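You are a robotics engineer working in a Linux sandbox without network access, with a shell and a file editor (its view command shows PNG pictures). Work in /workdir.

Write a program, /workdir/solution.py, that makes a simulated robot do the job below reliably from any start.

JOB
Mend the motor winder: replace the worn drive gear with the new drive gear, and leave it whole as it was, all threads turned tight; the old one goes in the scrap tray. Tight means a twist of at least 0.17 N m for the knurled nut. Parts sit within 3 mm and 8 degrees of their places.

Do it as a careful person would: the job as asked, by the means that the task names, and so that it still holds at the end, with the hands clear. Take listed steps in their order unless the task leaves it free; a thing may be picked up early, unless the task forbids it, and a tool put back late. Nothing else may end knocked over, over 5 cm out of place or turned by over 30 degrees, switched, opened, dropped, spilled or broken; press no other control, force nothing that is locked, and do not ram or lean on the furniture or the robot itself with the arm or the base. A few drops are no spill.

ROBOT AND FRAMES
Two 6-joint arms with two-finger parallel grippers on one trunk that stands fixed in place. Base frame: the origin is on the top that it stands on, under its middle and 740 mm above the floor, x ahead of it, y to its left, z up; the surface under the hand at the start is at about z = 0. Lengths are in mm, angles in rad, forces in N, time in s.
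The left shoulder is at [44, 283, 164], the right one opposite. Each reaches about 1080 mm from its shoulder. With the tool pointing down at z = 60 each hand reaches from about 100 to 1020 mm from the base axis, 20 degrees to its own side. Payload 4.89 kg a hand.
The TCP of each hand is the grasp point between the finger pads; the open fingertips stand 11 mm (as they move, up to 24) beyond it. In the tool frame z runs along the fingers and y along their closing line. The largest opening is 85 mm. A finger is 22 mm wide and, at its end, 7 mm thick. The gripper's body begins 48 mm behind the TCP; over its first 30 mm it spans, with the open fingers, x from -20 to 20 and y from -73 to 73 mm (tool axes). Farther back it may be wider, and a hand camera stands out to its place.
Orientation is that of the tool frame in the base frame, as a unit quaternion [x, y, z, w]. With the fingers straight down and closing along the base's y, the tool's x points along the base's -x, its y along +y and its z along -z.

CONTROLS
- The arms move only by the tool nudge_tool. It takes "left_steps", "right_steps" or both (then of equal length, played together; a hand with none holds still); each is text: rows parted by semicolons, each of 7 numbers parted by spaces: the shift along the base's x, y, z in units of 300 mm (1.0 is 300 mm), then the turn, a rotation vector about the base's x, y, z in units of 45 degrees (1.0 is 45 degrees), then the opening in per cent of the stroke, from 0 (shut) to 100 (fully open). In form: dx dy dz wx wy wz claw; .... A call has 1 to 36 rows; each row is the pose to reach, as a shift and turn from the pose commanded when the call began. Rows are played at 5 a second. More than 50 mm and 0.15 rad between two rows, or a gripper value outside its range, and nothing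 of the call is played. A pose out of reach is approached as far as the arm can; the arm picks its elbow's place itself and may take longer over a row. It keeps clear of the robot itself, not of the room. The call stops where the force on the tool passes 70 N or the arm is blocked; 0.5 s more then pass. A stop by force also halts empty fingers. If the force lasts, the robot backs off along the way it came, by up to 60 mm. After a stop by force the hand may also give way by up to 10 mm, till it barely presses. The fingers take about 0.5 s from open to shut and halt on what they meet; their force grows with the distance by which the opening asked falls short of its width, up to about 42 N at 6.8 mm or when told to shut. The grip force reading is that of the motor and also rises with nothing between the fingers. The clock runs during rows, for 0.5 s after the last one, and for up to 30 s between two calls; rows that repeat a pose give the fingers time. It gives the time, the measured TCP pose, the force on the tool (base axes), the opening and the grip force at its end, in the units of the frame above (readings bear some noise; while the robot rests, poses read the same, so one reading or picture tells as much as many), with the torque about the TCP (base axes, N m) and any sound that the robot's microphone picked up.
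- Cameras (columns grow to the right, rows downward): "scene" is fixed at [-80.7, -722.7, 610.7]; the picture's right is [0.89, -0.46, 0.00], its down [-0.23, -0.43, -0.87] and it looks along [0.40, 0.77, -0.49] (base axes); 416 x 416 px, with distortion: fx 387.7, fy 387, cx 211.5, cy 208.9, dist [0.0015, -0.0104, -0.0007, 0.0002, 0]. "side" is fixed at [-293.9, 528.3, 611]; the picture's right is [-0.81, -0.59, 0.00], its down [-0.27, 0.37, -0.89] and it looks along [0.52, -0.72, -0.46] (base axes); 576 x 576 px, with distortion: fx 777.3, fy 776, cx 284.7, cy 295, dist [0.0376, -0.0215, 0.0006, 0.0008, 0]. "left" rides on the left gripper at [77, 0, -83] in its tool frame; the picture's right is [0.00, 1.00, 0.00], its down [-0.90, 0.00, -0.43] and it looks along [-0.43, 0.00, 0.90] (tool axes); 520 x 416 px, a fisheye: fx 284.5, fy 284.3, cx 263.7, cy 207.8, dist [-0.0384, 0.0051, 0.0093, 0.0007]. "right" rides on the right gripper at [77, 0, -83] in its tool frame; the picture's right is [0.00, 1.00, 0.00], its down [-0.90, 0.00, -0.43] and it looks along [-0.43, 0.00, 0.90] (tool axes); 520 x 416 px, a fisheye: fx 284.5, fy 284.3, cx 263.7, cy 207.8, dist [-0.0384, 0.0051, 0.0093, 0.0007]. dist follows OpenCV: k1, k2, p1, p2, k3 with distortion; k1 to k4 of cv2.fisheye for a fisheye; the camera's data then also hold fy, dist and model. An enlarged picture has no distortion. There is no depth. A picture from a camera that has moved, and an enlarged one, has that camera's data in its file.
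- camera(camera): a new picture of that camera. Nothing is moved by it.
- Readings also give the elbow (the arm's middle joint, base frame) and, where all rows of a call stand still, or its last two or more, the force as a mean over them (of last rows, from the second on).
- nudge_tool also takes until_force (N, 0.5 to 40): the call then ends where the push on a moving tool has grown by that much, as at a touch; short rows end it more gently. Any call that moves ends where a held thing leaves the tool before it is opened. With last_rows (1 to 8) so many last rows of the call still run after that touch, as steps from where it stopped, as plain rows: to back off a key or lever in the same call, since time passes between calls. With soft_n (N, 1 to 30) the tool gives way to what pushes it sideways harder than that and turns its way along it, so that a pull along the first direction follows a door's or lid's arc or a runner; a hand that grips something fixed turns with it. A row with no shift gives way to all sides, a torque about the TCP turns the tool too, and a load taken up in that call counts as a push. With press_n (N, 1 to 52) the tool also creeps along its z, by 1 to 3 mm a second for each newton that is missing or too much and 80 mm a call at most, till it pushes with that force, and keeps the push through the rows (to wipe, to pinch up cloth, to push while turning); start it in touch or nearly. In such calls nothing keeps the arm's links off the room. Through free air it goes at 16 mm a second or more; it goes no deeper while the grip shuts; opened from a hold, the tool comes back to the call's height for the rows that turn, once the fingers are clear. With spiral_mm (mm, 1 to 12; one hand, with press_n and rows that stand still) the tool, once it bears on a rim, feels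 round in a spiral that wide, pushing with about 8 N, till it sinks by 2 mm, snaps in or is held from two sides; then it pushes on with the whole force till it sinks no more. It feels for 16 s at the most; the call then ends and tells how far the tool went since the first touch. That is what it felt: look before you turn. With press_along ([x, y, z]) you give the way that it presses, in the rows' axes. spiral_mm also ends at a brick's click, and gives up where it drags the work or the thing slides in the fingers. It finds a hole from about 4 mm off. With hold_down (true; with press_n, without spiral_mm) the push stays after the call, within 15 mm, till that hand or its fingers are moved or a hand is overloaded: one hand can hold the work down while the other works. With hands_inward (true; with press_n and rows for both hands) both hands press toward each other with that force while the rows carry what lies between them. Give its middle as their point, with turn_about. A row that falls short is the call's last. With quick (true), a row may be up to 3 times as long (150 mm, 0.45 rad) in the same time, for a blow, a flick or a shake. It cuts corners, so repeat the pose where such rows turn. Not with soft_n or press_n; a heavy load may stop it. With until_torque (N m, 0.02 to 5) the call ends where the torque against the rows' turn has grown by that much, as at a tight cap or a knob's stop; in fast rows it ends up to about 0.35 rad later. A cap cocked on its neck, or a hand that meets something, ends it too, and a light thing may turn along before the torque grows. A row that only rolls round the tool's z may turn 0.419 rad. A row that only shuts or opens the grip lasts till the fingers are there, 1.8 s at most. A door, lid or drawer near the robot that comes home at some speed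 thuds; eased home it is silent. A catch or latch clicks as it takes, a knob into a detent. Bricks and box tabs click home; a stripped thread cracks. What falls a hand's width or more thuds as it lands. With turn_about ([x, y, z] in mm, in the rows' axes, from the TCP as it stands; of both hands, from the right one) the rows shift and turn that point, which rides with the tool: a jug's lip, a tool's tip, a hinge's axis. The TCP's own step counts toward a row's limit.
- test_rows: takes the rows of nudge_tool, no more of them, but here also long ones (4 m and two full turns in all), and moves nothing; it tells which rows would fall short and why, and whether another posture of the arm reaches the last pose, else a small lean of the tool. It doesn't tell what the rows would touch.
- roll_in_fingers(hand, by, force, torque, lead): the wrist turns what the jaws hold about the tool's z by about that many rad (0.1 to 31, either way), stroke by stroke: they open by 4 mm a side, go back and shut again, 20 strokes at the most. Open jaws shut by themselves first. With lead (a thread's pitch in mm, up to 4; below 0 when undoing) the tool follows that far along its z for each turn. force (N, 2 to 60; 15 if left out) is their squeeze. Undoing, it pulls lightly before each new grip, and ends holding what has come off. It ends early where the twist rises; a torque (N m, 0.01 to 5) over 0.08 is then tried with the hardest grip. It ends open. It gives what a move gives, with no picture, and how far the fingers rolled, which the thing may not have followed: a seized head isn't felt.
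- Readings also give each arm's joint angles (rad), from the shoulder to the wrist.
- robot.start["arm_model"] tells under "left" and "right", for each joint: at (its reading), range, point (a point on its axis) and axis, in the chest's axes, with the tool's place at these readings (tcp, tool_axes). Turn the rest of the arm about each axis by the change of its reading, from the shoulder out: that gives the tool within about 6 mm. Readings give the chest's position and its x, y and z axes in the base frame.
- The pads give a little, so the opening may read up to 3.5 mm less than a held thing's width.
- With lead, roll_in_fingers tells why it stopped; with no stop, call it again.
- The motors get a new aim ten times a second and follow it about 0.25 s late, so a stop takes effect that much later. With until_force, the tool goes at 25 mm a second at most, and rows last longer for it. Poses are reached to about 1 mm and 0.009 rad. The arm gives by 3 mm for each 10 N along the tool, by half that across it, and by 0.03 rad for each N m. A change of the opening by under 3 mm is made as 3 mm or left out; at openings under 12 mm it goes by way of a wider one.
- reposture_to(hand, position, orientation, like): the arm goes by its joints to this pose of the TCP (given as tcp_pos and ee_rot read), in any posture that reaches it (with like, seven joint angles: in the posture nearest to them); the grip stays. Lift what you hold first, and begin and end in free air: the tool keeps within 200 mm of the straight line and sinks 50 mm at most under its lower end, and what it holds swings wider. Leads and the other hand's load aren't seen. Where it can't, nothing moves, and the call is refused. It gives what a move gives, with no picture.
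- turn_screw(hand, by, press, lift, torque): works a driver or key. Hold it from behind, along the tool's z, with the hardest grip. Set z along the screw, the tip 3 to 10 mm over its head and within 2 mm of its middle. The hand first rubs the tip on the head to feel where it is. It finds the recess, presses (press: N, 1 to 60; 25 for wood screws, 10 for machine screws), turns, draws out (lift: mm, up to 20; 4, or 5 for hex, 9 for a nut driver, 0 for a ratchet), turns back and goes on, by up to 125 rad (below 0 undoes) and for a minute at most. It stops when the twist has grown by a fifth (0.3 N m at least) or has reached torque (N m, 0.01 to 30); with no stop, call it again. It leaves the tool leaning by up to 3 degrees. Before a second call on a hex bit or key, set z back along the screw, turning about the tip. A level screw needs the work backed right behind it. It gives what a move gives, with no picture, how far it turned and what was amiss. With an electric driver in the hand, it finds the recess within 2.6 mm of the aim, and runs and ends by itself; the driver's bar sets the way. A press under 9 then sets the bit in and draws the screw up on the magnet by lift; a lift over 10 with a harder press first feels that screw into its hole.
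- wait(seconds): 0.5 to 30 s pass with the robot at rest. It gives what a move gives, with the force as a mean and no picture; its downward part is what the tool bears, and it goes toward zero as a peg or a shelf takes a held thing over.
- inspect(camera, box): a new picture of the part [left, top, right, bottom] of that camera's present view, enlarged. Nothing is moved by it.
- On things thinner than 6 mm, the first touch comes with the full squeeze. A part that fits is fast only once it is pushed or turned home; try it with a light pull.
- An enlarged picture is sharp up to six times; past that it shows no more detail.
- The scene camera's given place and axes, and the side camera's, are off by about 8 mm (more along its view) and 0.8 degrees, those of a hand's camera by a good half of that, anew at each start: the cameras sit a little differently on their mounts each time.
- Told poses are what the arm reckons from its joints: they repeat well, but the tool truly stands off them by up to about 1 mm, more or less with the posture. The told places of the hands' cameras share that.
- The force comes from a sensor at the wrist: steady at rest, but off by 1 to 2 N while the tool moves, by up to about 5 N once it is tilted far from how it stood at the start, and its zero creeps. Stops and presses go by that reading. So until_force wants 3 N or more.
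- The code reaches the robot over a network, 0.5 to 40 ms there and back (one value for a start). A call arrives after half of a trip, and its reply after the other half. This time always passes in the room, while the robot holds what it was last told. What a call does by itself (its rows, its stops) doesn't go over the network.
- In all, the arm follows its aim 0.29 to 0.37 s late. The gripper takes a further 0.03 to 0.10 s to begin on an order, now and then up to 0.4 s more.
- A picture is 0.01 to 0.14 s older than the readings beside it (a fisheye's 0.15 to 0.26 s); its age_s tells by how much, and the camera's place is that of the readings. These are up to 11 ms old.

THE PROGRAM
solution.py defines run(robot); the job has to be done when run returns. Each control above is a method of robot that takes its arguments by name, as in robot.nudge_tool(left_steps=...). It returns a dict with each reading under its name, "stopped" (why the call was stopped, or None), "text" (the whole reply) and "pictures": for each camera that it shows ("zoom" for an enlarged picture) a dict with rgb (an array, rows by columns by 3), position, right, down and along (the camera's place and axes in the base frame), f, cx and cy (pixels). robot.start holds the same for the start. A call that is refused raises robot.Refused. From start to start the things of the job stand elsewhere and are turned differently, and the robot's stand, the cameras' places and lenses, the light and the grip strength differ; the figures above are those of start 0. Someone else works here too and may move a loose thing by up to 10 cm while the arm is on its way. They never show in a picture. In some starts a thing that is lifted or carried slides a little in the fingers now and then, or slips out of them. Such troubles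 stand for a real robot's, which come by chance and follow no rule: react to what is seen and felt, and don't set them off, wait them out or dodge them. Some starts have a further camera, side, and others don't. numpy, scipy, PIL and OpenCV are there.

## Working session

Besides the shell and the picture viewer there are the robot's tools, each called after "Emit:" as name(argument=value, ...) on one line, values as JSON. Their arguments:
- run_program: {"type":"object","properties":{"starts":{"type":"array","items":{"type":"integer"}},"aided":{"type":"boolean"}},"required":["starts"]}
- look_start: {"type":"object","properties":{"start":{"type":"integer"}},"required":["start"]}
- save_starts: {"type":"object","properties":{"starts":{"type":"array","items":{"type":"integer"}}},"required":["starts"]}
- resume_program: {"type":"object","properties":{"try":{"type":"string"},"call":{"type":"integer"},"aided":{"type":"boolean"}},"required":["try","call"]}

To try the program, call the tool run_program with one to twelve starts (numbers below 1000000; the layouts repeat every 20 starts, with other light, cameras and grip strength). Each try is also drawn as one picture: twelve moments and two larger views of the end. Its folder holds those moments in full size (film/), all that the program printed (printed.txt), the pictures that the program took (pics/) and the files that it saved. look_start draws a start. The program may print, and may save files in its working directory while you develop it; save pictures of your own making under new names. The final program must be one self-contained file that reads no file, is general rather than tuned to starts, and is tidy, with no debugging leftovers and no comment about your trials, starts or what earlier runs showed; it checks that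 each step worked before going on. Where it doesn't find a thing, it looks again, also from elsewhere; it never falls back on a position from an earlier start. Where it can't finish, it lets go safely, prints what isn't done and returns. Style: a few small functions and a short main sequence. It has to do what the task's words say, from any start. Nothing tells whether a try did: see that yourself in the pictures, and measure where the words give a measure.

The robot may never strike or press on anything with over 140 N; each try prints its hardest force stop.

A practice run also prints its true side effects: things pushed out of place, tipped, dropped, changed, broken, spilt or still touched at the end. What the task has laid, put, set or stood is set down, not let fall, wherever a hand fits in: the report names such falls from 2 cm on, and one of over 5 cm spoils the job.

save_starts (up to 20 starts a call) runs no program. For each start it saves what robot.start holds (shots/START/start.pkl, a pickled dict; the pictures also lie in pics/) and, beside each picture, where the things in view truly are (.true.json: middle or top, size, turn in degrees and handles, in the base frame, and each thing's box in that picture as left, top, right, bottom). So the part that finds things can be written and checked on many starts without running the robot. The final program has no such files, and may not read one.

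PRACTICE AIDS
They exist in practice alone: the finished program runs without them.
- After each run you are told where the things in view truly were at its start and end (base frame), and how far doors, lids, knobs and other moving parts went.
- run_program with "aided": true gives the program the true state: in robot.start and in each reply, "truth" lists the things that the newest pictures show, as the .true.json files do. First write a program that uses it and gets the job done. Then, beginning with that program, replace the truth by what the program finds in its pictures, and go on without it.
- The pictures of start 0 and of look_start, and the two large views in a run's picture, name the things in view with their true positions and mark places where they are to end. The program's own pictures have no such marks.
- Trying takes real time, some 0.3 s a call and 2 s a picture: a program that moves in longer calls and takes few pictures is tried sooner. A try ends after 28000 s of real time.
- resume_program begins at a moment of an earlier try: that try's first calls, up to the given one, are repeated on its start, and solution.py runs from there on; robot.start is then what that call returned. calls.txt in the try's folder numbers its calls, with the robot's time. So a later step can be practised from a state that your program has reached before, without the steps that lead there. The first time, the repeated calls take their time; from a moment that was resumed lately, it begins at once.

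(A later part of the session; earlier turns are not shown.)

Emit:
run_program(starts=[200,201,202,203,204,205,206,207,208,209,210,211])

```text
start 200: the program ran to its end; ended at 790 s after 500 calls; force stops 0; side effects: none; picture: runs/032_start200/film.png
truly, at the start (base frame, mm): double gear middle [202.0, -30.0, 56.0], turned -90.0 degrees; new drive gear middle [255.0, -190.0, 22.0], turned -25.0 degrees; winder cover middle [202.0, -40.0, 76.0], turned -90.0 degrees; winder crank middle [197.0, -62.0, 104.0], turned 180.0 degrees; knurled nut middle [202.0, 32.0, 77.0], turned -90.0 degrees; knurled nut middle [202.0, -112.0, 77.0], turned -90.0 degrees; worn drive gear middle [202.0, -62.0, 77.0], turned -90.0 degrees; scrap tray top [325.0, 65.0, 4.0], turned 82.0 degrees; winder leaflet middle [553.0, -70.0, 133.0], turned -90.0 degrees; clamp bar middle [407.0, -365.0, 16.0], turned 0.0 degrees; scrap tray middle [325.0, 65.0, 15.0], turned 82.0 degrees; clamp bar middle [357.0, -365.0, 16.0], turned 0.0 degrees; wing rib middle [242.0, -328.0, 18.0], turned -90.0 degrees
truly, at the end (base frame, mm): double gear middle [202.0, -30.0, 56.0], turned -90.0 degrees; new drive gear middle [202.0, -62.0, 77.0], turned 0.0 degrees; winder cover middle [202.0, -40.0, 75.0], turned -90.0 degrees; winder crank middle [198.0, -62.0, 104.0], turned 180.0 degrees; knurled nut middle [202.0, 32.0, 77.0], turned -152.0 degrees; knurled nut middle [202.0, -112.0, 77.0], turned -97.0 degrees; worn drive gear middle [325.0, 65.0, 26.0], turned -90.0 degrees; scrap tray top [325.0, 65.0, 4.0], turned 82.0 degrees; winding hook middle [202.0, 2.0, 38.0], turned to 0.0 degrees (shut 0.0, open 360.0); scrap tray middle [325.0, 65.0, 15.0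], turned 82.0 degrees; winder leaflet middle [553.0, -70.0, 133.0], turned -90.0 degrees
truly, parts that move: winding hook turns from 0 (shut) to 360 (open) degrees: 0 at the start, 0 to 0 on the way, 0 at the end
Trying again: the part slipped out of the fingers.
The winder is mended and the worn gear is in the scrap tray.

start 201: the program ran to its end; ended at 735 s after 471 calls; force stops 0; side effects: none; picture: runs/032_start201/film.png
truly, at the start (base frame, mm): double gear middle [202.0, -30.0, 56.0], turned -90.0 degrees; new drive gear middle [231.0, -249.0, 22.0], turned 123.0 degrees; winder cover middle [202.0, -40.0, 76.0], turned -90.0 degrees; winder crank middle [197.0, -62.0, 104.0], turned 180.0 degrees; knurled nut middle [202.0, 32.0, 77.0], turned -90.0 degrees; knurled nut middle [202.0, -112.0, 77.0], turned -90.0 degrees; worn drive gear middle [202.0, -62.0, 77.0], turned -90.0 degrees; scrap tray top [125.0, 157.0, 4.0], turned -69.0 degrees; winder leaflet middle [465.0, 26.0, 133.0], turned -94.0 degrees; clamp bar middle [407.0, -365.0, 16.0], turned 0.0 degrees
truly, at the end (base frame, mm): double gear middle [202.0, -30.0, 56.0], turned -90.0 degrees; new drive gear middle [202.0, -62.0, 77.0], turned 0.0 degrees; winder cover middle [202.0, -40.0, 75.0], turned -90.0 degrees; winder crank middle [197.0, -62.0, 104.0], turned -180.0 degrees; knurled nut middle [202.0, 32.0, 77.0], turned 120.0 degrees; knurled nut middle [202.0, -112.0, 77.0], turned 147.0 degrees; worn drive gear middle [125.0, 158.0, 26.0], turned -45.0 degrees; scrap tray top [125.0, 157.0, 4.0], turned -69.0 degrees; winder leaflet middle [465.0, 26.0, 133.0], turned -94.0 degrees; scrap tray middle [125.0, 157.0, 15.0], turned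 -69.0 degrees
truly, parts that move: winding hook turns from 0 (shut) to 360 (open) degrees: 0 at the start, 0 to 0 on the way, 0 at the end
The winder is mended and the worn gear is in the scrap tray.

start 202: the program ran to its end; ended at 831 s after 532 calls; force stops 0; side effects: none; picture: runs/032_start202/film.png
truly, at the start (base frame, mm): double gear middle [252.0, 70.0, 56.0], turned -90.0 degrees; new drive gear middle [240.0, -112.0, 22.0], turned 83.0 degrees; winder cover middle [252.0, 60.0, 76.0], turned -90.0 degrees; winder crank middle [247.0, 38.0, 104.0], turned 180.0 degrees; knurled nut middle [252.0, 132.0, 77.0], turned -90.0 degrees; knurled nut middle [252.0, -12.0, 77.0], turned -90.0 degrees; worn drive gear middle [252.0, 38.0, 77.0], turned -90.0 degrees; scrap tray top [192.0, 254.0, 4.0], turned -75.0 degrees; winder leaflet middle [528.0, 97.0, 133.0], turned -83.0 degrees; wing rib middle [292.0, -228.0, 18.0], turned -90.0 degrees; clamp bar middle [407.0, -265.0, 16.0], turned 0.0 degrees; root rib middle [292.0, -255.0, 18.0], turned -90.0 degrees; clamp bar middle [457.0, -265.0, 16.0], turned 0.0 degrees
truly, at the end (base frame, mm): double gear middle [252.0, 70.0, 56.0], turned -90.0 degrees; new drive gear middle [252.0, 38.0, 77.0], turned 180.0 degrees; winder cover middle [252.0, 60.0, 75.0], turned -90.0 degrees; winder crank middle [248.0, 38.0, 104.0], turned -180.0 degrees; knurled nut middle [252.0, 132.0, 77.0], turned 143.0 degrees; knurled nut middle [252.0, -12.0, 77.0], turned 145.0 degrees; worn drive gear middle [198.0, 253.0, 26.0], turned 0.0 degrees; scrap tray top [192.0, 254.0, 4.0], turned -75.0 degrees; winder leaflet middle [528.0, 97.0, 133.0], turned -83.0 degrees
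truly, parts that move: winding hook turns from 0 (shut) to 360 (open) degrees: 0 at the start, 0 to 0 on the way, 0 at the end
Trying again: the part slipped out of the fingers.
The winder is mended and the worn gear is in the scrap tray.

start 203: the program ran to its end; ended at 744 s after 465 calls; force stops 0; side effects: none; picture: runs/032_start203/film.png
truly, at the start (base frame, mm): double gear middle [252.0, 20.0, 56.0], turned -90.0 degrees; new drive gear middle [216.0, -168.0, 22.0], turned -17.0 degrees; winder cover middle [252.0, 10.0, 76.0], turned -90.0 degrees; winder crank middle [247.0, -12.0, 104.0], turned 180.0 degrees; knurled nut middle [252.0, 82.0, 77.0], turned -90.0 degrees; knurled nut middle [252.0, -62.0, 77.0], turned -90.0 degrees; worn drive gear middle [252.0, -12.0, 77.0], turned -90.0 degrees; scrap tray top [369.0, 87.0, 4.0], turned 143.0 degrees; winder leaflet middle [584.0, 12.0, 133.0], turned -93.0 degrees; clamp bar middle [457.0, -315.0, 16.0], turned 0.0 degrees; clamp bar middle [407.0, -315.0, 16.0], turned 0.0 degrees; scrap tray middle [369.0, 87.0, 15.0], turned 143.0 degrees; wing rib middle [292.0, -278.0, 18.0], turned -90.0 degrees; root rib middle [292.0, -305.0, 18.0], turned -90.0 degrees; wing rib middle [292.0, -332.0, 18.0], turned -90.0 degrees; root rib middle [292.0, -359.0, 18.0], turned -90.0 degrees
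truly, at the end (base frame, mm): double gear middle [252.0, 20.0, 56.0], turned -90.0 degrees; new drive gear middle [252.0, -12.0, 77.0], turned 0.0 degrees; winder cover middle [252.0, 11.0, 75.0], turned -90.0 degrees; winder crank middle [247.0, -12.0, 104.0], turned -180.0 degrees; knurled nut middle [252.0, 82.0, 77.0], turned 173.0 degrees; knurled nut middle [252.0, -62.0, 77.0], turned 120.0 degrees; worn drive gear middle [369.0, 87.0, 26.0], turned -90.0 degrees; scrap tray top [369.0, 87.0, 4.0], turned 143.0 degrees; scrap tray middle [369.0, 87.0, 15.0], turned 143.0 degrees; winder leaflet middle [584.0, 12.0, 133.0], turned -93.0 degrees
truly, parts that move: winding hook turns from 0 (shut) to 360 (open) degrees: 0 at the start, 0 to 0 on the way, 0 at the end
The winder is mended and the worn gear is in the scrap tray.

start 204: the program ran to its end; ended at 725 s after 463 calls; force stops 0; side effects: none; picture: runs/032_start204/film.png
truly, at the start (base frame, mm): double gear middle [252.0, 70.0, 56.0], turned -90.0 degrees; new drive gear middle [362.0, 8.0, 22.0], turned 39.0 degrees; winder cover middle [252.0, 60.0, 76.0], turned -90.0 degrees; winder crank middle [247.0, 38.0, 104.0], turned 180.0 degrees; knurled nut middle [252.0, 132.0, 77.0], turned -90.0 degrees; knurled nut middle [252.0, -12.0, 77.0], turned -90.0 degrees; worn drive gear middle [252.0, 38.0, 77.0], turned -90.0 degrees; scrap tray top [290.0, 279.0, 4.0], turned -155.0 degrees; winder leaflet middle [581.0, 66.0, 133.0], turned -87.0 degrees; scrap tray middle [290.0, 279.0, 15.0], turned -155.0 degrees; wing rib middle [292.0, -228.0, 18.0], turned -90.0 degrees; clamp bar middle [407.0, -265.0, 16.0], turned 0.0 degrees; root rib middle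 [292.0, -255.0, 18.0], turned -90.0 degrees; clamp bar middle [457.0, -265.0, 16.0], turned 0.0 degrees
truly, at the end (base frame, mm): double gear middle [252.0, 70.0, 56.0], turned -90.0 degrees; new drive gear middle [252.0, 38.0, 77.0], turned 90.0 degrees; winder cover middle [253.0, 61.0, 75.0], turned -90.0 degrees; winder crank middle [247.0, 38.0, 104.0], turned 180.0 degrees; knurled nut middle [252.0, 132.0, 77.0], turned 119.0 degrees; knurled nut middle [252.0, -12.0, 77.0], turned 173.0 degrees; worn drive gear middle [290.0, 280.0, 26.0], turned -90.0 degrees; scrap tray top [290.0, 279.0, 4.0], turned -155.0 degrees; winder leaflet middle [581.0, 66.0, 133.0], turned -87.0 degrees
truly, parts that move: winding hook turns from 0 (shut) to 360 (open) degrees: 0 at the start, 0 to 0 on the way, 0 at the end
The winder is mended and the worn gear is in the scrap tray.

start 205: the program ran to its end; ended at 733 s after 469 calls; force stops 0; side effects: none; picture: runs/032_start205/film.png
truly, at the start (base frame, mm): double gear middle [202.0, -30.0, 56.0], turned -90.0 degrees; new drive gear middle [361.0, -199.0, 22.0], turned 74.0 degrees; winder cover middle [202.0, -40.0, 76.0], turned -90.0 degrees; winder crank middle [197.0, -62.0, 104.0], turned 180.0 degrees; knurled nut middle [202.0, 32.0, 77.0], turned -90.0 degrees; knurled nut middle [202.0, -112.0, 77.0], turned -90.0 degrees; worn drive gear middle [202.0, -62.0, 77.0], turned -90.0 degrees; scrap tray top [130.0, 104.0, 4.0], turned -117.0 degrees; winder leaflet middle [493.0, 66.0, 133.0], turned -94.0 degrees; clamp bar middle [407.0, -365.0, 16.0], turned 0.0 degrees; clamp bar middle [357.0, -365.0, 16.0], turned 0.0 degrees; wing rib middle [242.0,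 -328.0, 18.0], turned -90.0 degrees; root rib middle [242.0, -355.0, 18.0], turned -90.0 degrees; wing rib middle [242.0, -382.0, 18.0], turned -90.0 degrees
truly, at the end (base frame, mm): double gear middle [202.0, -30.0, 56.0], turned -90.0 degrees; new drive gear middle [202.0, -62.0, 77.0], turned 90.0 degrees; winder cover middle [202.0, -40.0, 75.0], turned -90.0 degrees; winder crank middle [198.0, -62.0, 104.0], turned -180.0 degrees; knurled nut middle [202.0, 32.0, 77.0], turned 146.0 degrees; knurled nut middle [202.0, -112.0, 77.0], turned 177.0 degrees; worn drive gear middle [130.0, 105.0, 26.0], turned -90.0 degrees; scrap tray top [130.0, 104.0, 4.0], turned -117.0 degrees; winding hook middle [202.0, 2.0, 38.0], turned to 0.0 degrees (shut 0.0, open 360.0); winder leaflet middle [493.0, 66.0, 133.0], turned -94.0 degrees; scrap tray middle [130.0, 104.0, 15.0], turned -117.0 degrees
truly, parts that move: winding hook turns from 0 (shut) to 360 (open) degrees: 0 at the start, 0 to 0 on the way, 0 at the end
The winder is mended and the worn gear is in the scrap tray.

start 206: the program ran to its end; ended at 818 s after 494 calls; force stops 0; side effects: none; picture: runs/032_start206/film.png
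truly, at the start (base frame, mm): double gear middle [202.0, -30.0, 56.0], turned -90.0 degrees; new drive gear middle [299.0, 51.0, 22.0], turned -146.0 degrees; winder cover middle [202.0, -40.0, 76.0], turned -90.0 degrees; winder crank middle [197.0, -62.0, 104.0], turned 180.0 degrees; knurled nut middle [202.0, 32.0, 77.0], turned -90.0 degrees; knurled nut middle [202.0, -112.0, 77.0], turned -90.0 degrees; worn drive gear middle [202.0, -62.0, 77.0], turned -90.0 degrees; scrap tray top [165.0, 161.0, 4.0], turned -68.0 degrees; winder leaflet middle [488.0, 52.0, 133.0], turned -88.0 degrees; clamp bar middle [407.0, -365.0, 16.0], turned 0.0 degrees; clamp bar middle [357.0, -365.0, 16.0], turned 0.0 degrees
truly, at the end (base frame, mm): double gear middle [202.0, -30.0, 56.0], turned -90.0 degrees; new drive gear middle [202.0, -62.0, 77.0], turned -180.0 degrees; winder cover middle [202.0, -40.0, 75.0], turned -90.0 degrees; winder crank middle [197.0, -62.0, 104.0], turned -180.0 degrees; knurled nut middle [202.0, 32.0, 77.0], turned 145.0 degrees; knurled nut middle [202.0, -112.0, 77.0], turned -151.0 degrees; worn drive gear middle [164.0, 161.0, 26.0], turned -40.0 degrees; scrap tray top [165.0, 161.0, 4.0], turned -68.0 degrees; winder leaflet middle [488.0, 52.0, 133.0], turned -88.0 degrees; scrap tray middle [165.0, 161.0, 15.0], turned -68.0 degrees
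truly, parts that move: winding hook turns from 0 (shut) to 360 (open) degrees: 0 at the start, 0 to 0 on the way, 0 at the end
Trying again: the part slipped out of the fingers.
The winder is mended and the worn gear is in the scrap tray.

start 207: the program ran to its end; ended at 591 s after 382 calls; force stops 0; side effects: none; picture: runs/032_start207/film.png
truly, at the start (base frame, mm): double gear middle [202.0, -30.0, 56.0], turned -90.0 degrees; new drive gear middle [266.0, -208.0, 22.0], turned -35.0 degrees; winder cover middle [202.0, -40.0, 76.0], turned -90.0 degrees; winder crank middle [197.0, -62.0, 104.0], turned 180.0 degrees; knurled nut middle [202.0, 32.0, 77.0], turned -90.0 degrees; knurled nut middle [202.0, -112.0, 77.0], turned -90.0 degrees; worn drive gear middle [202.0, -62.0, 77.0], turned -90.0 degrees; scrap tray top [251.0, 132.0, 4.0], turned -106.0 degrees; clamp bar middle [407.0, -365.0, 16.0], turned 0.0 degrees; winder leaflet middle [427.0, 55.0, 133.0], turned -90.0 degrees; clamp bar middle [357.0, -365.0, 16.0], turned 0.0 degrees; wing rib middle [242.0, -328.0, 18.0], turned -90.0 degrees; root rib middle [242.0, -355.0, 18.0], turned -90.0 degrees; wing rib middle [242.0, -382.0, 18.0], turned -90.0 degrees; root rib middle [242.0, -409.0, 18.0], turned -90.0 degrees; wing rib middle [242.0, -436.0, 18.0], turned -90.0 degrees
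truly, at the end (base frame, mm): double gear middle [202.0, -30.0, 56.0], turned -90.0 degrees; new drive gear middle [202.0, -62.0, 77.0], turned 0.0 degrees; winder cover middle [202.0, -40.0, 76.0], turned -90.0 degrees; winder crank middle [289.0, -117.0, 16.0], turned -150.0 degrees; knurled nut middle [248.0, -156.0, 7.0], turned -22.0 degrees; knurled nut middle [202.0, -112.0, 77.0], turned 141.0 degrees; worn drive gear middle [251.0, 132.0, 26.0], turned -90.0 degrees; scrap tray top [251.0, 132.0, 4.0], turned -106.0 degrees; winder leaflet middle [427.0, 55.0, 133.0], turned -90.0 degrees; winding hook middle [202.0, 2.0, 38.0], turned to 0.0 degrees (shut 0.0, open 360.0); scrap tray middle [251.0, 132.0, 15.0], turned -106.0 degrees
truly, parts that move: winding hook turns from 0 (shut) to 360 (open) degrees: 0 at the start, 0 to 0 on the way, 0 at the end
Trying again: the hand did not get to its place.
Stopped: the hand did not get to its place. Not done: fit the left nut, fit the crank, check the scrap tray.

start 208: the program ran to its end; ended at 902 s after 554 calls; force stops 0; side effects: none; picture: runs/032_start208/film.png
truly, at the start (base frame, mm): double gear middle [202.0, -30.0, 56.0], turned -90.0 degrees; new drive gear middle [176.0, -184.0, 22.0], turned 102.0 degrees; winder cover middle [202.0, -40.0, 76.0], turned -90.0 degrees; winder crank middle [197.0, -62.0, 104.0], turned 180.0 degrees; knurled nut middle [202.0, 32.0, 77.0], turned -90.0 degrees; knurled nut middle [202.0, -112.0, 77.0], turned -90.0 degrees; worn drive gear middle [202.0, -62.0, 77.0], turned -90.0 degrees; scrap tray top [251.0, 173.0, 4.0], turned -129.0 degrees; clamp bar middle [407.0, -365.0, 16.0], turned 0.0 degrees; winder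 leaflet middle [507.0, 53.0, 133.0], turned -88.0 degrees; clamp bar middle [357.0, -365.0, 16.0], turned 0.0 degrees; wing rib middle [242.0, -328.0, 18.0], turned -90.0 degrees; root rib middle [242.0, -355.0, 18.0], turned -90.0 degrees; wing rib middle [242.0, -382.0, 18.0], turned -90.0 degrees; root rib middle [242.0, -409.0, 18.0], turned -90.0 degrees
truly, at the end (base frame, mm): double gear middle [202.0, -30.0, 56.0], turned -90.0 degrees; new drive gear middle [202.0, -62.0, 77.0], turned -180.0 degrees; winder cover middle [202.0, -40.0, 75.0], turned -90.0 degrees; winder crank middle [198.0, -62.0, 104.0], turned -180.0 degrees; knurled nut middle [202.0, 32.0, 77.0], turned 176.0 degrees; knurled nut middle [202.0, -112.0, 77.0], turned 140.0 degrees; worn drive gear middle [250.0, 173.0, 26.0], turned -90.0 degrees; scrap tray top [251.0, 173.0, 4.0], turned -129.0 degrees; winder leaflet middle [507.0, 53.0, 133.0], turned -88.0 degrees; scrap tray middle [251.0, 173.0, 15.0], turned -129.0 degrees
truly, parts that move: winding hook turns from 0 (shut) to 360 (open) degrees: 0 at the start, 0 to 0 on the way, 0 at the end
Trying again: the part slipped out of the fingers.
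Trying again: the right nut is not where it should be.
The winder is mended and the worn gear is in the scrap tray.

start 209: the program ran to its end; ended at 729 s after 473 calls; force stops 0; side effects: none; picture: runs/032_start209/film.png
truly, at the start (base frame, mm): double gear middle [202.0, -30.0, 56.0], turned -90.0 degrees; new drive gear middle [346.0, 59.0, 22.0], turned -152.0 degrees; winder cover middle [202.0, -40.0, 76.0], turned -90.0 degrees; winder crank middle [197.0, -62.0, 104.0], turned 180.0 degrees; knurled nut middle [202.0, 32.0, 77.0], turned -90.0 degrees; knurled nut middle [202.0, -112.0, 77.0], turned -90.0 degrees; worn drive gear middle [202.0, -62.0, 77.0], turned -90.0 degrees; scrap tray top [210.0, 157.0, 4.0], turned -38.0 degrees; winder leaflet middle [527.0, 38.0, 133.0], turned -87.0 degrees; clamp bar middle [407.0, -365.0, 16.0], turned 0.0 degrees; clamp bar middle [357.0, -365.0, 16.0], turned 0.0 degrees
truly, at the end (base frame, mm): double gear middle [202.0, -30.0, 56.0], turned -90.0 degrees; new drive gear middle [202.0, -62.0, 77.0], turned 180.0 degrees; winder cover middle [202.0, -40.0, 75.0], turned -90.0 degrees; winder crank middle [198.0, -62.0, 104.0], turned 180.0 degrees; knurled nut middle [202.0, 32.0, 77.0], turned 122.0 degrees; knurled nut middle [202.0, -112.0, 77.0], turned 152.0 degrees; worn drive gear middle [210.0, 157.0, 26.0], turned -89.0 degrees; scrap tray top [210.0, 157.0, 4.0], turned -38.0 degrees; winding hook middle [202.0, 2.0, 38.0], turned to 0.0 degrees (shut 0.0, open 360.0); winder leaflet middle [527.0, 38.0, 133.0], turned -87.0 degrees; scrap tray middle [210.0, 157.0, 15.0], turned -38.0 degrees
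truly, parts that move: winding hook turns from 0 (shut) to 360 (open) degrees: 0 at the start, 0 to 0 on the way, 0 at the end
The winder is mended and the worn gear is in the scrap tray.

start 210: the program ran to its end; ended at 749 s after 460 calls; force stops 0; side effects: none; picture: runs/032_start210/film.png
truly, at the start (base frame, mm): double gear middle [252.0, 70.0, 56.0], turned -90.0 degrees; new drive gear middle [221.0, -132.0, 22.0], turned -168.0 degrees; winder cover middle [252.0, 60.0, 76.0], turned -90.0 degrees; winder crank middle [247.0, 38.0, 104.0], turned 180.0 degrees; knurled nut middle [252.0, 132.0, 77.0], turned -90.0 degrees; knurled nut middle [252.0, -12.0, 77.0], turned -90.0 degrees; worn drive gear middle [252.0, 38.0, 77.0], turned -90.0 degrees; scrap tray top [297.0, 234.0, 4.0], turned 145.0 degrees; winder leaflet middle [510.0, 98.0, 133.0], turned -96.0 degrees; scrap tray middle [297.0, 234.0, 15.0], turned 145.0 degrees; clamp bar middle [457.0, -265.0, 16.0], turned 0.0 degrees; clamp bar middle [407.0, -265.0, 16.0], turned 0.0 degrees; winding hook middle [252.0, 102.0, 38.0], turned to 0.0 degrees (shut 0.0, open 360.0)
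truly, at the end (base frame, mm): double gear middle [252.0, 70.0, 56.0], turned -90.0 degrees; new drive gear middle [252.0, 38.0, 77.0], turned 180.0 degrees; winder cover middle [252.0, 61.0, 75.0], turned -90.0 degrees; winder crank middle [247.0, 38.0, 104.0], turned 180.0 degrees; knurled nut middle [252.0, 132.0, 77.0], turned 142.0 degrees; knurled nut middle [252.0, -12.0, 77.0], turned 147.0 degrees; worn drive gear middle [296.0, 234.0, 26.0], turned -91.0 degrees; scrap tray top [297.0, 234.0, 4.0], turned 145.0 degrees; winder leaflet middle [510.0, 98.0, 133.0], turned -96.0 degrees
truly, parts that move: winding hook turns from 0 (shut) to 360 (open) degrees: 0 at the start, 0 to 0 on the way, 0 at the end
The winder is mended and the worn gear is in the scrap tray.

start 211: the program ran to its end; ended at 727 s after 471 calls; force stops 0; side effects: none; picture: runs/032_start211/film.png
truly, at the start (base frame, mm): double gear middle [202.0, -30.0, 56.0], turned -90.0 degrees; new drive gear middle [110.0, -11.0, 22.0], turned 138.0 degrees; winder cover middle [202.0, -40.0, 76.0], turned -90.0 degrees; winder crank middle [197.0, -62.0, 104.0], turned 180.0 degrees; knurled nut middle [202.0, 32.0, 77.0], turned -90.0 degrees; knurled nut middle [202.0, -112.0, 77.0], turned -90.0 degrees; worn drive gear middle [202.0, -62.0, 77.0], turned -90.0 degrees; scrap tray top [124.0, 154.0, 4.0], turned -81.0 degrees; winder leaflet middle [497.0, 81.0, 133.0], turned -89.0 degrees; clamp bar middle [407.0, -365.0, 16.0], turned 0.0 degrees; clamp bar middle [357.0, -365.0, 16.0], turned 0.0 degrees; wing rib middle [242.0, -328.0, 18.0], turned -90.0 degrees; root rib middle [242.0, -355.0, 18.0], turned -90.0 degrees; wing rib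 middle [242.0, -382.0, 18.0], turned -90.0 degrees; root rib middle [242.0, -409.0, 18.0], turned -90.0 degrees
truly, at the end (base frame, mm): double gear middle [202.0, -30.0, 56.0], turned -90.0 degrees; new drive gear middle [202.0, -62.0, 77.0], turned 90.0 degrees; winder cover middle [202.0, -40.0, 75.0], turned -90.0 degrees; winder crank middle [198.0, -62.0, 104.0], turned 180.0 degrees; knurled nut middle [202.0, 32.0, 77.0], turned 123.0 degrees; knurled nut middle [202.0, -112.0, 77.0], turned 118.0 degrees; worn drive gear middle [125.0, 154.0, 26.0], turned -45.0 degrees; scrap tray top [124.0, 154.0, 4.0], turned -81.0 degrees; winding hook middle [202.0, 2.0, 38.0], turned to 0.0 degrees (shut 0.0, open 360.0); winder leaflet middle [497.0, 81.0, 133.0], turned -89.0 degrees; scrap tray middle [124.0, 154.0, 15.0], turned -81.0 degrees
truly, parts that move: winding hook turns from 0 (shut) to 360 (open) degrees: 0 at the start, 0 to 0 on the way, 0 at the end
The winder is mended and the worn gear is in the scrap tray.
```

```bash
cd /workdir && tail -40 runs/032_start207/calls.txt | cut -c1-260 && cat runs/032_start207/printed.txt && ls runs/032_start207
```

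```text
343 541.2 s nudge_tool
344 544.4 s nudge_tool
345 545.2 s nudge_tool
346 546.2 s nudge_tool
347 549.4 s nudge_tool
348 550.9 s nudge_tool
349 554.1 s nudge_tool
350 554.9 s nudge_tool
351 555.9 s nudge_tool
352 557.3 s nudge_tool
353 558.2 s nudge_tool
354 559.0 s nudge_tool
355 560.2 s nudge_tool
356 561.0 s nudge_tool
357 561.8 s nudge_tool
358 562.6 s nudge_tool
359 562.6 s inspect
360 563.8 s nudge_tool
361 564.0 s test_rows
362 565.8 s nudge_tool
363 566.6 s nudge_tool
364 566.6 s inspect
365 567.0 s test_rows
366 567.8 s nudge_tool
367 571.8 s nudge_tool
368 574.2 s nudge_tool
369 575.0 s nudge_tool
370 575.1 s inspect
371 577.6 s nudge_tool
372 580.0 s nudge_tool
373 581.0 s nudge_tool
374 582.1 s nudge_tool
375 583.1 s nudge_tool
376 584.1 s nudge_tool
377 585.1 s nudge_tool
378 586.1 s nudge_tool
379 586.9 s nudge_tool
380 587.9 s nudge_tool
381 588.9 s nudge_tool
382 591.5 s nudge_tool
Trying again: the hand did not get to its place.
Stopped: the hand did not get to its place. Not done: fit the left nut, fit the crank, check the scrap tray.
calls.txt
film
film.png
pics
printed.txt
solution.py
```

```bash
cd /workdir && wc -l a_vision.py b_job.py && cat b_job.py | head -420
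```

```text
  417 a_vision.py
  709 b_job.py
 1126 total


# ---------------------------------------------------------------- the hand

class Trouble(Exception):
    """A step did not work."""


def told_pose(reply, side="right"):
    T = pose(*reply[side + "_tcp_pos"])
    T[:3, :3] = Rotation.from_quat(reply[side + "_ee_rot"]).as_matrix() * [-1, 1, -1]
    return T


def camera_pose(picture):
    T = pose(*picture["position"])
    T[:3, :3] = Rotation.from_matrix(np.c_[picture["right"], picture["down"], picture["along"]]).as_matrix()
    return T


def steps(a, b, length=45, least=1):
    """Rows that lead straight from pose a to pose b, the wrist rolling within its range."""
    start, end = (np.r_[T[:3, 3], rotvec(pose(yaw=-heading(T)) @ T), heading(T)] for T in (a, b))
    way = end - start
    count = max(least, int(max(norm(way[:3]) / length, (norm(way[3:6]) + np.radians(abs(way[6]))) / 0.14)) + 1)
    return [[*(v - start)[:3], *np.degrees(rotvec(pose(yaw=v[6]) @ motion(v[:6]) @ inv(a)))]
            for v in np.linspace(start, end, count + 1)[1:]]


def text(rows, opening):
    """Rows of a shift (mm) and a turn (degrees) in the robot's own units."""
    return ";".join(" ".join(f"{v:.5f}" for v in [*np.divide(row, [300] * 3 + [45] * 3), min(opening, 85) / 0.85])
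                    for row in rows)


def tips(width):
    """How far the fingertips stand beyond the TCP at that opening."""
    return np.sqrt(57 ** 2 - (width / 2 - 5.5) ** 2) - 33.5


def hull(width):
    """Points all over the hand, its camera and the wrist, as the fingers close on that width."""
    side = np.r_[grid(5.5, 11, 5.5, 22) + [0, 8, 22], grid(14, 14, 14, 14) + [0, 19, 38]] + [0, width / 2, -tips(width)]
    slices = ((0, 20, 73, 45), (0, 38, 45, 90), (-77, 24, 24, 60), (0, 50, 50, 170), (0, 60, 60, 260))
    body = [grid(0.5, 1, 1) * [hx, hy, 0] + [x, 0, z] for x, hx, hy, z in slices]
    return np.concatenate([side, side * [1, -1, 1], *body])


STILL = [[0] * 6]
CARRY_HEIGHT = 150


class Hand:
    """The right hand with its camera."""

    def __init__(self, robot):
        self.robot, self.reply, self.opening, self.laden = robot, robot.start, 85, False
        self.lens = robot.start["pictures"]["right"]
        self.told_camera = inv(told_pose(robot.start)) @ camera_pose(self.lens)
        self.mounting = Mounting(self.told_camera, np.eye(4))

    @property
    def pose(self):
        return self.mounting.tool(told_pose(self.reply))

    @property
    def twist(self):
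        return self.reply["right_torque"][2]

    def play(self, rows, **options):
        """Play the rows and tell whether something stopped them."""
        self.reply = self.robot.nudge_tool(right_steps=text(rows, self.opening), **options)
        if self.laden and (self.reply["right_opening"] < 4 or "left the tool" in (self.reply["stopped"] or "")):
            self.laden = False
            raise Trouble("the part slipped out of the fingers")
        return bool(self.reply["stopped"])

    def go(self, goal):
        rows = steps(self.pose, goal)
        if len(rows) > 36:
            self.play(rows[:len(rows) // 2])
            rows = steps(self.pose, goal)
        if self.play(rows) or norm((self.pose - goal)[:3, 3]) > 5:
            raise Trouble("the hand did not get to its place")

    def rise(self):
        if self.pose[2, 3] < CARRY_HEIGHT - 5:
            self.go(raised(self.pose, CARRY_HEIGHT))

    def travel(self, goal):
        """Go over everything to a place above the goal."""
        self.rise()
        self.go(raised(goal, max(goal[2, 3], CARRY_HEIGHT)))

    def feel(self, goal, force=4):
        """Move gently toward the goal and tell whether the hand met something."""
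        return self.play(steps(self.pose, goal, 4.5, 9)[:36], until_force=force)

    def approach(self, goal, *distances):
        """Go gently to each of the distances behind the goal."""
        for T in (goal @ pose(z=distance) for distance in distances):
            if self.feel(T, 8) or norm((self.pose - T)[:3, 3]) > 4:
                raise Trouble("the hand met something on its way down")

    def roll(self, angle, sink=0, **options):
        angles = np.linspace(0, angle, int(abs(angle) / 23.5) + 2)[not sink:]
        return self.play([[0, 0, -sink, 0, 0, a] for a in angles], **options)

    def open(self, opening):
        self.opening, self.laden = opening, False
        self.play(STILL)

    def shut(self, width):
        self.open(0)
        self.laden = self.reply["right_opening"] >= 4
        if abs(self.reply["right_opening"] - width) > 3.5:
            raise Trouble("the fingers did not shut on the part")
        return self.reply["right_opening"]

    def let_go(self):
        """Lower whatever is held till it bears, open the fingers and draw back."""
        if self.laden:
            self.feel(raised(self.pose, 10))
        if self.opening == 0:
            self.open(self.reply["right_opening"] + 14)
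        if self.pose[2, 3] < CARRY_HEIGHT - 25:
            self.go(self.pose @ pose(z=25))
        self.rise()

    def reaches(self, goal):
        """Whether the arm can come down to the goal, straight and along the fingers."""
        near = goal @ pose(z=50)
        rows = steps(self.pose, raised(near, CARRY_HEIGHT), 100)[-1::-4][::-1]
        rows += [steps(self.pose, T)[-1] for T in (near, goal, raised(goal, CARRY_HEIGHT))]
        return "every row is in reach" in self.robot.test_rows(right_steps=text(rows, self.opening))["text"]

    def look(self, point, radius):
        """An enlarged picture of what lies within the radius of the point."""
        self.play(STILL)
        ray = apply(inv(self.pose @ self.mounting.camera), point)
        angle = np.arctan2(norm(ray[:2]), ray[2])
        middle = self.lens["f"] * angle * ray[:2] / norm(ray[:2]) + [self.lens["cx"], self.lens["cy"]]
        half = np.clip(self.lens["f"] * np.arctan(radius / norm(ray)), 44, 200)
        middle = np.clip(middle, half, np.array(self.lens["rgb"].shape[1::-1]) - half)
        region = [int(v) for v in (*(middle - half), *(middle + half))]
        picture = self.robot.inspect(camera="right", box=region)["pictures"]["zoom"]
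        told = camera_pose(picture) @ inv(self.told_camera)
        told[:3, 3] = self.reply["right_tcp_pos"]
        return View(picture, point, told, self.reply["right_opening"], self.mounting)


# ---------------------------------------------------------------- the things on the table

ANY_LEAN = tuple(range(-180, 180, 10))


@dataclass(eq=False)
class Grip:
    """A point to grip a part at; the fingers close along the frame's y axis, or turned by steps about its z."""
    frame: np.ndarray
    step: float
    width: float
    leans: tuple = tuple(lean for lean in ANY_LEAN if abs(lean) > 40)

    def hold(self, yaw=0, lean=0, aside=0, past=4):
        """The hand's pose in the part's frame, with the fingertips so far past the point."""
        return self.frame @ pose(yaw=yaw) @ leaning(lean) @ pose(aside, 0, tips(self.width) - past)


@dataclass(eq=False)
class Thing:
    name: str
    shape: Shape
    symmetry: float             # the turn after which it looks the same
    sure: float                 # the agreement from which it counts as seen
    grips: tuple = ()           # the first is for fitting it, the others for setting it upright
    rolls: tuple = (0,)         # the ways it can lie, as leans about the last grip's closing line
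    entry: float = 0            # how far it slides on to its seat
    yaw: float = 90             # the hand's heading at the seat
    pose: np.ndarray = None
    seat: np.ndarray = None

    @property
    def outline(self):
        return BLANK if self.shape is GEAR else self.shape

    @property
    def middle(self):
        return apply(self.pose, self.shape.middle)

    @property
    def seated(self):
        off = inv(self.seat) @ self.pose
        return tilt(off) < 8 and norm(off[:2, 3]) < 4 and -3 < off[2, 3] < self.entry

    def foot(self, T):
        return apply(T, self.shape.points)[:, 2].min()

    def distance(self, points):
        """How far the points are from the thing, at least."""
        local = apply(inv(self.pose), points)
        near, distance = norm(local, axis=-1) < self.shape.size + 80, np.full(local.shape[:-1], 99.0)
        distance[near] = np.min([(local[near] @ s[:, :3].T + s[:, 3]).max(1) for s in self.shape.solids], axis=0)
        return distance

    def guesses(self, views, place, span, count):
        """Rough poses near the place, so many for each way the thing can lie."""
        for roll in self.rolls:
            T = leaning(roll) @ inv(self.grips[-1].frame) if roll else np.eye(4)
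            T = pose(*(place - apply(T, self.shape.middle))[:2], span[2] - self.foot(T)) @ T
            symmetry = 360 if roll % 180 else self.symmetry
            yield from itertools.islice(search(views, self.outline, T, symmetry, span), count)

    def sightings(self, views):
        """Poses at which a survey may show the thing, the likeliest first."""
        found = [track([view], self.shape, T, STANDING, 5)
                 for view in views for T in self.guesses([view], view.aim, (180, 120, 0), 3)]
        return [T for _, T in sorted(found, key=lambda fit: -fit[0])]

    def fits(self, views, place):
        """Poses at which close views clearly show the thing, the best first; flat on the table is the likeliest."""
        flat, found = list(self.guesses(views, place, (32, 32, 0), 4)), []
        for T in self.guesses(views, place, (32, 32, 40), 2):
            for shape, blur in ((self.outline, coarseness(self.outline)), (self.shape, 1.6), (self.shape, 0.9)):
                T = settle(views, shape, T, blur)
            found.append((1, *track(views, self.shape, T, FREE, 1)))
            flat += [pose(*T[:2, 3], 0, heading(T))] * bool(tilt(T) < 10 and T[2, 3] < 5)
        found += [(1.15, *track(views, self.shape, T, STANDING, 3)) for T in flat]
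        found = [(odds * sum(view.explained(self.shape.at(T)) for view in views), share, T)
                 for odds, share, T in found if share > 0.8 * self.sure and self.foot(T) > -2.5]
        found.sort(key=lambda fit: -fit[0] * np.sqrt(fit[1]))
        return [T for merit, _, T in found if merit > 400 + 11 * self.shape.size]

    def holds(self):
        """Poses of the hand that take the part as it lies, each with its grip and its lean against the part."""
        for grip in self.grips:
            points, up = hull(grip.width), (self.pose @ grip.frame)[2]
            level = np.degrees(np.arctan2(up[1], up[0])) if grip.step < 180 and tilt(self.pose) > 30 else 0
            leans = [lean for lean in grip.leans if not (lean and self.seated)]
            for lean, yaw in itertools.product(leans, level + np.arange(0, 360, grip.step)):
                for past, aside in itertools.product((4, 2), (0, 4, -4, 8, -8)) if lean else [(4, 0)]:
                    goal = self.pose @ grip.hold(yaw, lean, aside, past)
                    if not handy(goal):
                        break
                    if apply(goal, points)[:, 2].min() > 0.5 < self.distance(apply(goal, points)).min():
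                        yield goal, grip, lean
                        break


def handy(T):
    """Whether the wrist can take that attitude close to the table."""
    return -95 < heading(T) < 190 and -0.65 < T[2, 0] < 0.55 and abs(T[2, 1]) < 0.45 and T[2, 2] > 0


ROBOT_PARTS = [(0, 0, 190), (44, 283, 260), (44, -283, 240)]     # trunk and shoulders: x, y and a berth


class Table:
    """Tells how much room is left by the known things and by whatever else the pictures show."""

    def __init__(self, views, things):
        self.things = things
        sheet = (grid(2, 210, 340) + [230, 0, 0]).reshape(341, 211, 3)
        contrast = np.ma.median(np.ma.masked_invalid([view.contrast(sheet) for view in views]), axis=0).filled(1)
        patches = ndimage.label(ndimage.binary_opening(contrast < 0.08, iterations=2))[0]
        free = patches == np.bincount(patches[patches > 0]).argmax()
        known = [planes - [0, 0, 0, 8] for thing in things for planes in thing.shape.at(thing.pose).solids]
        free |= ~views[0].open_to(sheet.reshape(-1, 3), known).reshape(free.shape)
        for x, y, distance in ROBOT_PARTS:
            free &= norm(sheet - [x, y, 0], axis=2) > distance / 2
        free = np.pad(free, 60)
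        self.free = 2 * (ndimage.distance_transform_edt(free) - ndimage.distance_transform_edt(~free))

    def room(self, points, without):
        """The least room round each set of points; unknown things count as higher the wider they are."""
        cells = [(points[..., 1] + 460) / 2, (points[..., 0] + 100) / 2]
        room = ndimage.map_coordinates(self.free, cells, order=1, cval=-130) + np.maximum(points[..., 2] - 40, 0) / 2
        for thing in self.things:
            if thing not in without:
                room = np.minimum(room, thing.distance(points))
        return room.min(-1)

    def spots(self, part, points, yaws, hand):
        """Frames on the table with room for the points, the roomiest and nearest to the hand first."""
        shifts, ranked, offered = grid(12, 150, 260) + [260, 0, 0], [], []
        points = points[np.unique(points // 14, axis=0, return_index=True)[1]]
        way = norm(shifts[:, :2] - hand[:2, 3], axis=1)
        for x, y, distance in ROBOT_PARTS:
            way += 3 * np.maximum(distance - norm(shifts - [x, y, 0], axis=1), 0)
        for yaw in yaws:
            room = self.room(apply(pose(yaw=yaw), points) + shifts[:, None], [part])
            cost = way + abs(yaw - np.clip(heading(hand), 0, 120)) / 2 + 8 * np.maximum(35 - room, 0)
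            ranked += [(cost[i], pose(*shifts[i], yaw)) for i in np.flatnonzero(room > 6)]
        for _, spot in sorted(ranked, key=lambda entry: entry[0]):
            if len(offered) < 40 and all(norm((spot - other)[:3, 3]) > 35 for other in offered):
                offered.append(spot)
                yield spot


# ---------------------------------------------------------------- the job

OVERLOOKS = [pose(265, 10, 400) @ leaning(12), pose(250, -70, 370) @ leaning(8), pose(330, 60, 380) @ leaning(18)]
TILES = [[220, -170, 0], [220, 20, 0], [220, 200, 0]]
STROKE = (-105, 195)            # the headings between which the wrist turns a nut
PITCH = 1.0
THREAD = 5.5                    # how far a nut rises before it is free
TIGHT = 0.27                    # N m; well over the 0.17 that is asked
LEANS = (-30, 55)               # how far the hand may lean to lay a part down

# A cover that lies on its back is moved by its plate, and turned over by its raised end.
PLATE_GRIPS = [Grip(pose(0, y, 2, 90), 180, 34, (180,)) for y in (0, 25, -25, 50)]
END_GRIPS = {side: Grip(pose(0, 60, 8, 90 * side), 360, 34, side * np.arange(130, 170, 10)) for side in (1, -1)}


def gear(name):
    grips = Grip(pose(z=22.5), 45, 14, ANY_LEAN), Grip(pose(z=4), 45, 50.5)
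    return Thing(name, GEAR, 90, 0.36, grips, (0, 118), 20)


def nut(name):
    return Thing(name, NUT, 30, 0.33, (Grip(pose(z=8, yaw=15), 30, 24.25, ANY_LEAN),), (0, 90, 180), 12, -90)


def crank():
    grips = (Grip(pose(-10, 0, 5.4), 180, 19.4, ANY_LEAN), Grip(pose(-36.1, 0, 21, 90), 180, 16),
             Grip(pose(-4.6, 0, 8, 90), 180, 78.6))
    return Thing("crank", CRANK, 360, 0.45, grips, (0, 90, 180, 270), 10, 0)


def cover():
    grips = (Grip(pose(0, 20, 12, 90), 180, 24.1, ANY_LEAN), *PLATE_GRIPS, *END_GRIPS.values(),
             Grip(pose(0, 20, 12), 180, 24.1))
    return Thing("cover", COVER, 360, 0.5, grips, (0, 110, 180, 250), 22)


class Job:
    def __init__(self, robot):
        self.hand = Hand(robot)
        self.winder, self.tray = Thing("winder", WINDER, 360, 0.45), Thing("scrap tray", TRAY, 180, 0.36)
        self.crank, self.cover, self.nuts = crank(), cover(), [nut("right nut"), nut("left nut")]
        self.worn, self.new = gear("worn gear"), gear("new gear")
        self.table = self.view = self.held = self.grip = None
        self.tried = []

    # ---- looking

    def survey(self, overlook, tiles=TILES):
        self.hand.travel(overlook)
        return [self.hand.look(tile, 210) for tile in tiles]

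    def find_winder(self):
        """Find the winder and calibrate the camera on it; returns the survey that showed it."""
        hand, winder = self.hand, self.winder
        for overlook in OVERLOOKS:
            hand.mounting.camera = hand.told_camera
            views, close = self.survey(overlook), []
            rough = winder.sightings(views)[0]
            for yaw, y, z in ((180, 45, 190), (180, -45, 160), (90, 0, 170), (0, -45, 190), (0, 45, 160)):
                hand.travel(pose(*apply(rough, [0, y, z]), yaw))
                close.append(hand.look(apply(rough, [0, 0, 60]), 115))
            winder.pose = calibrate(close, rough)
            if agreement(close, WINDER.at(winder.pose)) > winder.sure:
                return views
        raise Trouble("the winder was not found")

    def prepare(self):
        """Put the left hand aside, find the things and map the table."""
        hand = self.hand
        aside = steps(told_pose(hand.reply, "left"), pose(480, 290, 480), least=12)
        hand.play(steps(hand.pose, OVERLOOKS[0], least=12), left_steps=text(aside, 85))
        views = self.find_winder()
        self.winder.shape = BODY
        parts = [self.worn, self.cover, self.crank, *self.nuts]
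        for part, seat in zip(parts, (GEAR_SEAT, COVER_SEAT, CRANK_SEAT, *NUT_SEATS)):
            part.pose, part.seat = self.winder.pose @ seat, self.winder.pose @ seat
        self.new.seat = self.worn.seat
        for thing in (self.tray, self.new):
            thing.pose = next(T for T in thing.sightings(views) if tilt(T) < 5)
        self.table = Table(views, [self.winder, self.tray, self.new, *parts])

    def look(self, thing, point, margin):
        """A view of the thing's place that knows what other things hide."""
        self.view = self.hand.look(point, thing.shape.size + margin)
        for other in self.table.things:
            if other is not thing:
                self.view.in_front += other.shape[:0].at(other.pose)
        return self.view

    def sees(self, thing, margin=22, span=5):
        """Measure a resting thing's pose anew, and tell whether it is there."""
        share, found = track([self.look(thing, thing.middle, margin)], thing.shape, thing.pose, STANDING, span)
        if share > thing.sure:
            thing.pose = found
        return share > thing.sure

    def expect(self, thing, margin=22, span=5):
        if not self.sees(thing, margin, span):
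            raise Trouble(f"the {thing.name} is not where it should be")

    def sits_well(self, part):
        """Measure how the part sits in the fingers, and tell whether it is straight enough to be fitted."""
        part.pose = self.hand.pose @ self.held
        view = self.hand.look(part.middle, part.shape.size + 8)
        share, found = track([view], part.shape, view.tool @ self.held, FREE, 6)
        if share > part.sure:
            part.pose, self.held = found, inv(view.tool) @ found
        return share > part.sure and tilt(self.held) < 7

    def places(self, thing):
        """Where to seek a thing: where it was last, where surveys may show it, and on the winder."""
        yield thing.middle
        for overlook, shift in zip(OVERLOOKS, ([0, 0, 0], [40, -150, 0], [170, 0, 0])):
            for T in thing.sightings(self.survey(overlook, [*np.add(TILES, shift), thing.middle * [1, 1, 0]]))[:5]:
                yield apply(T, thing.shape.middle)
            yield from apply(self.winder.pose, grid(55, 0, 55))

    def find(self, thing):
        """Search for a thing that is not where it was, however it may lie."""
        twins = [other.middle for other in self.table.things if other.shape is thing.shape and other is not thing]
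        seen = []
```

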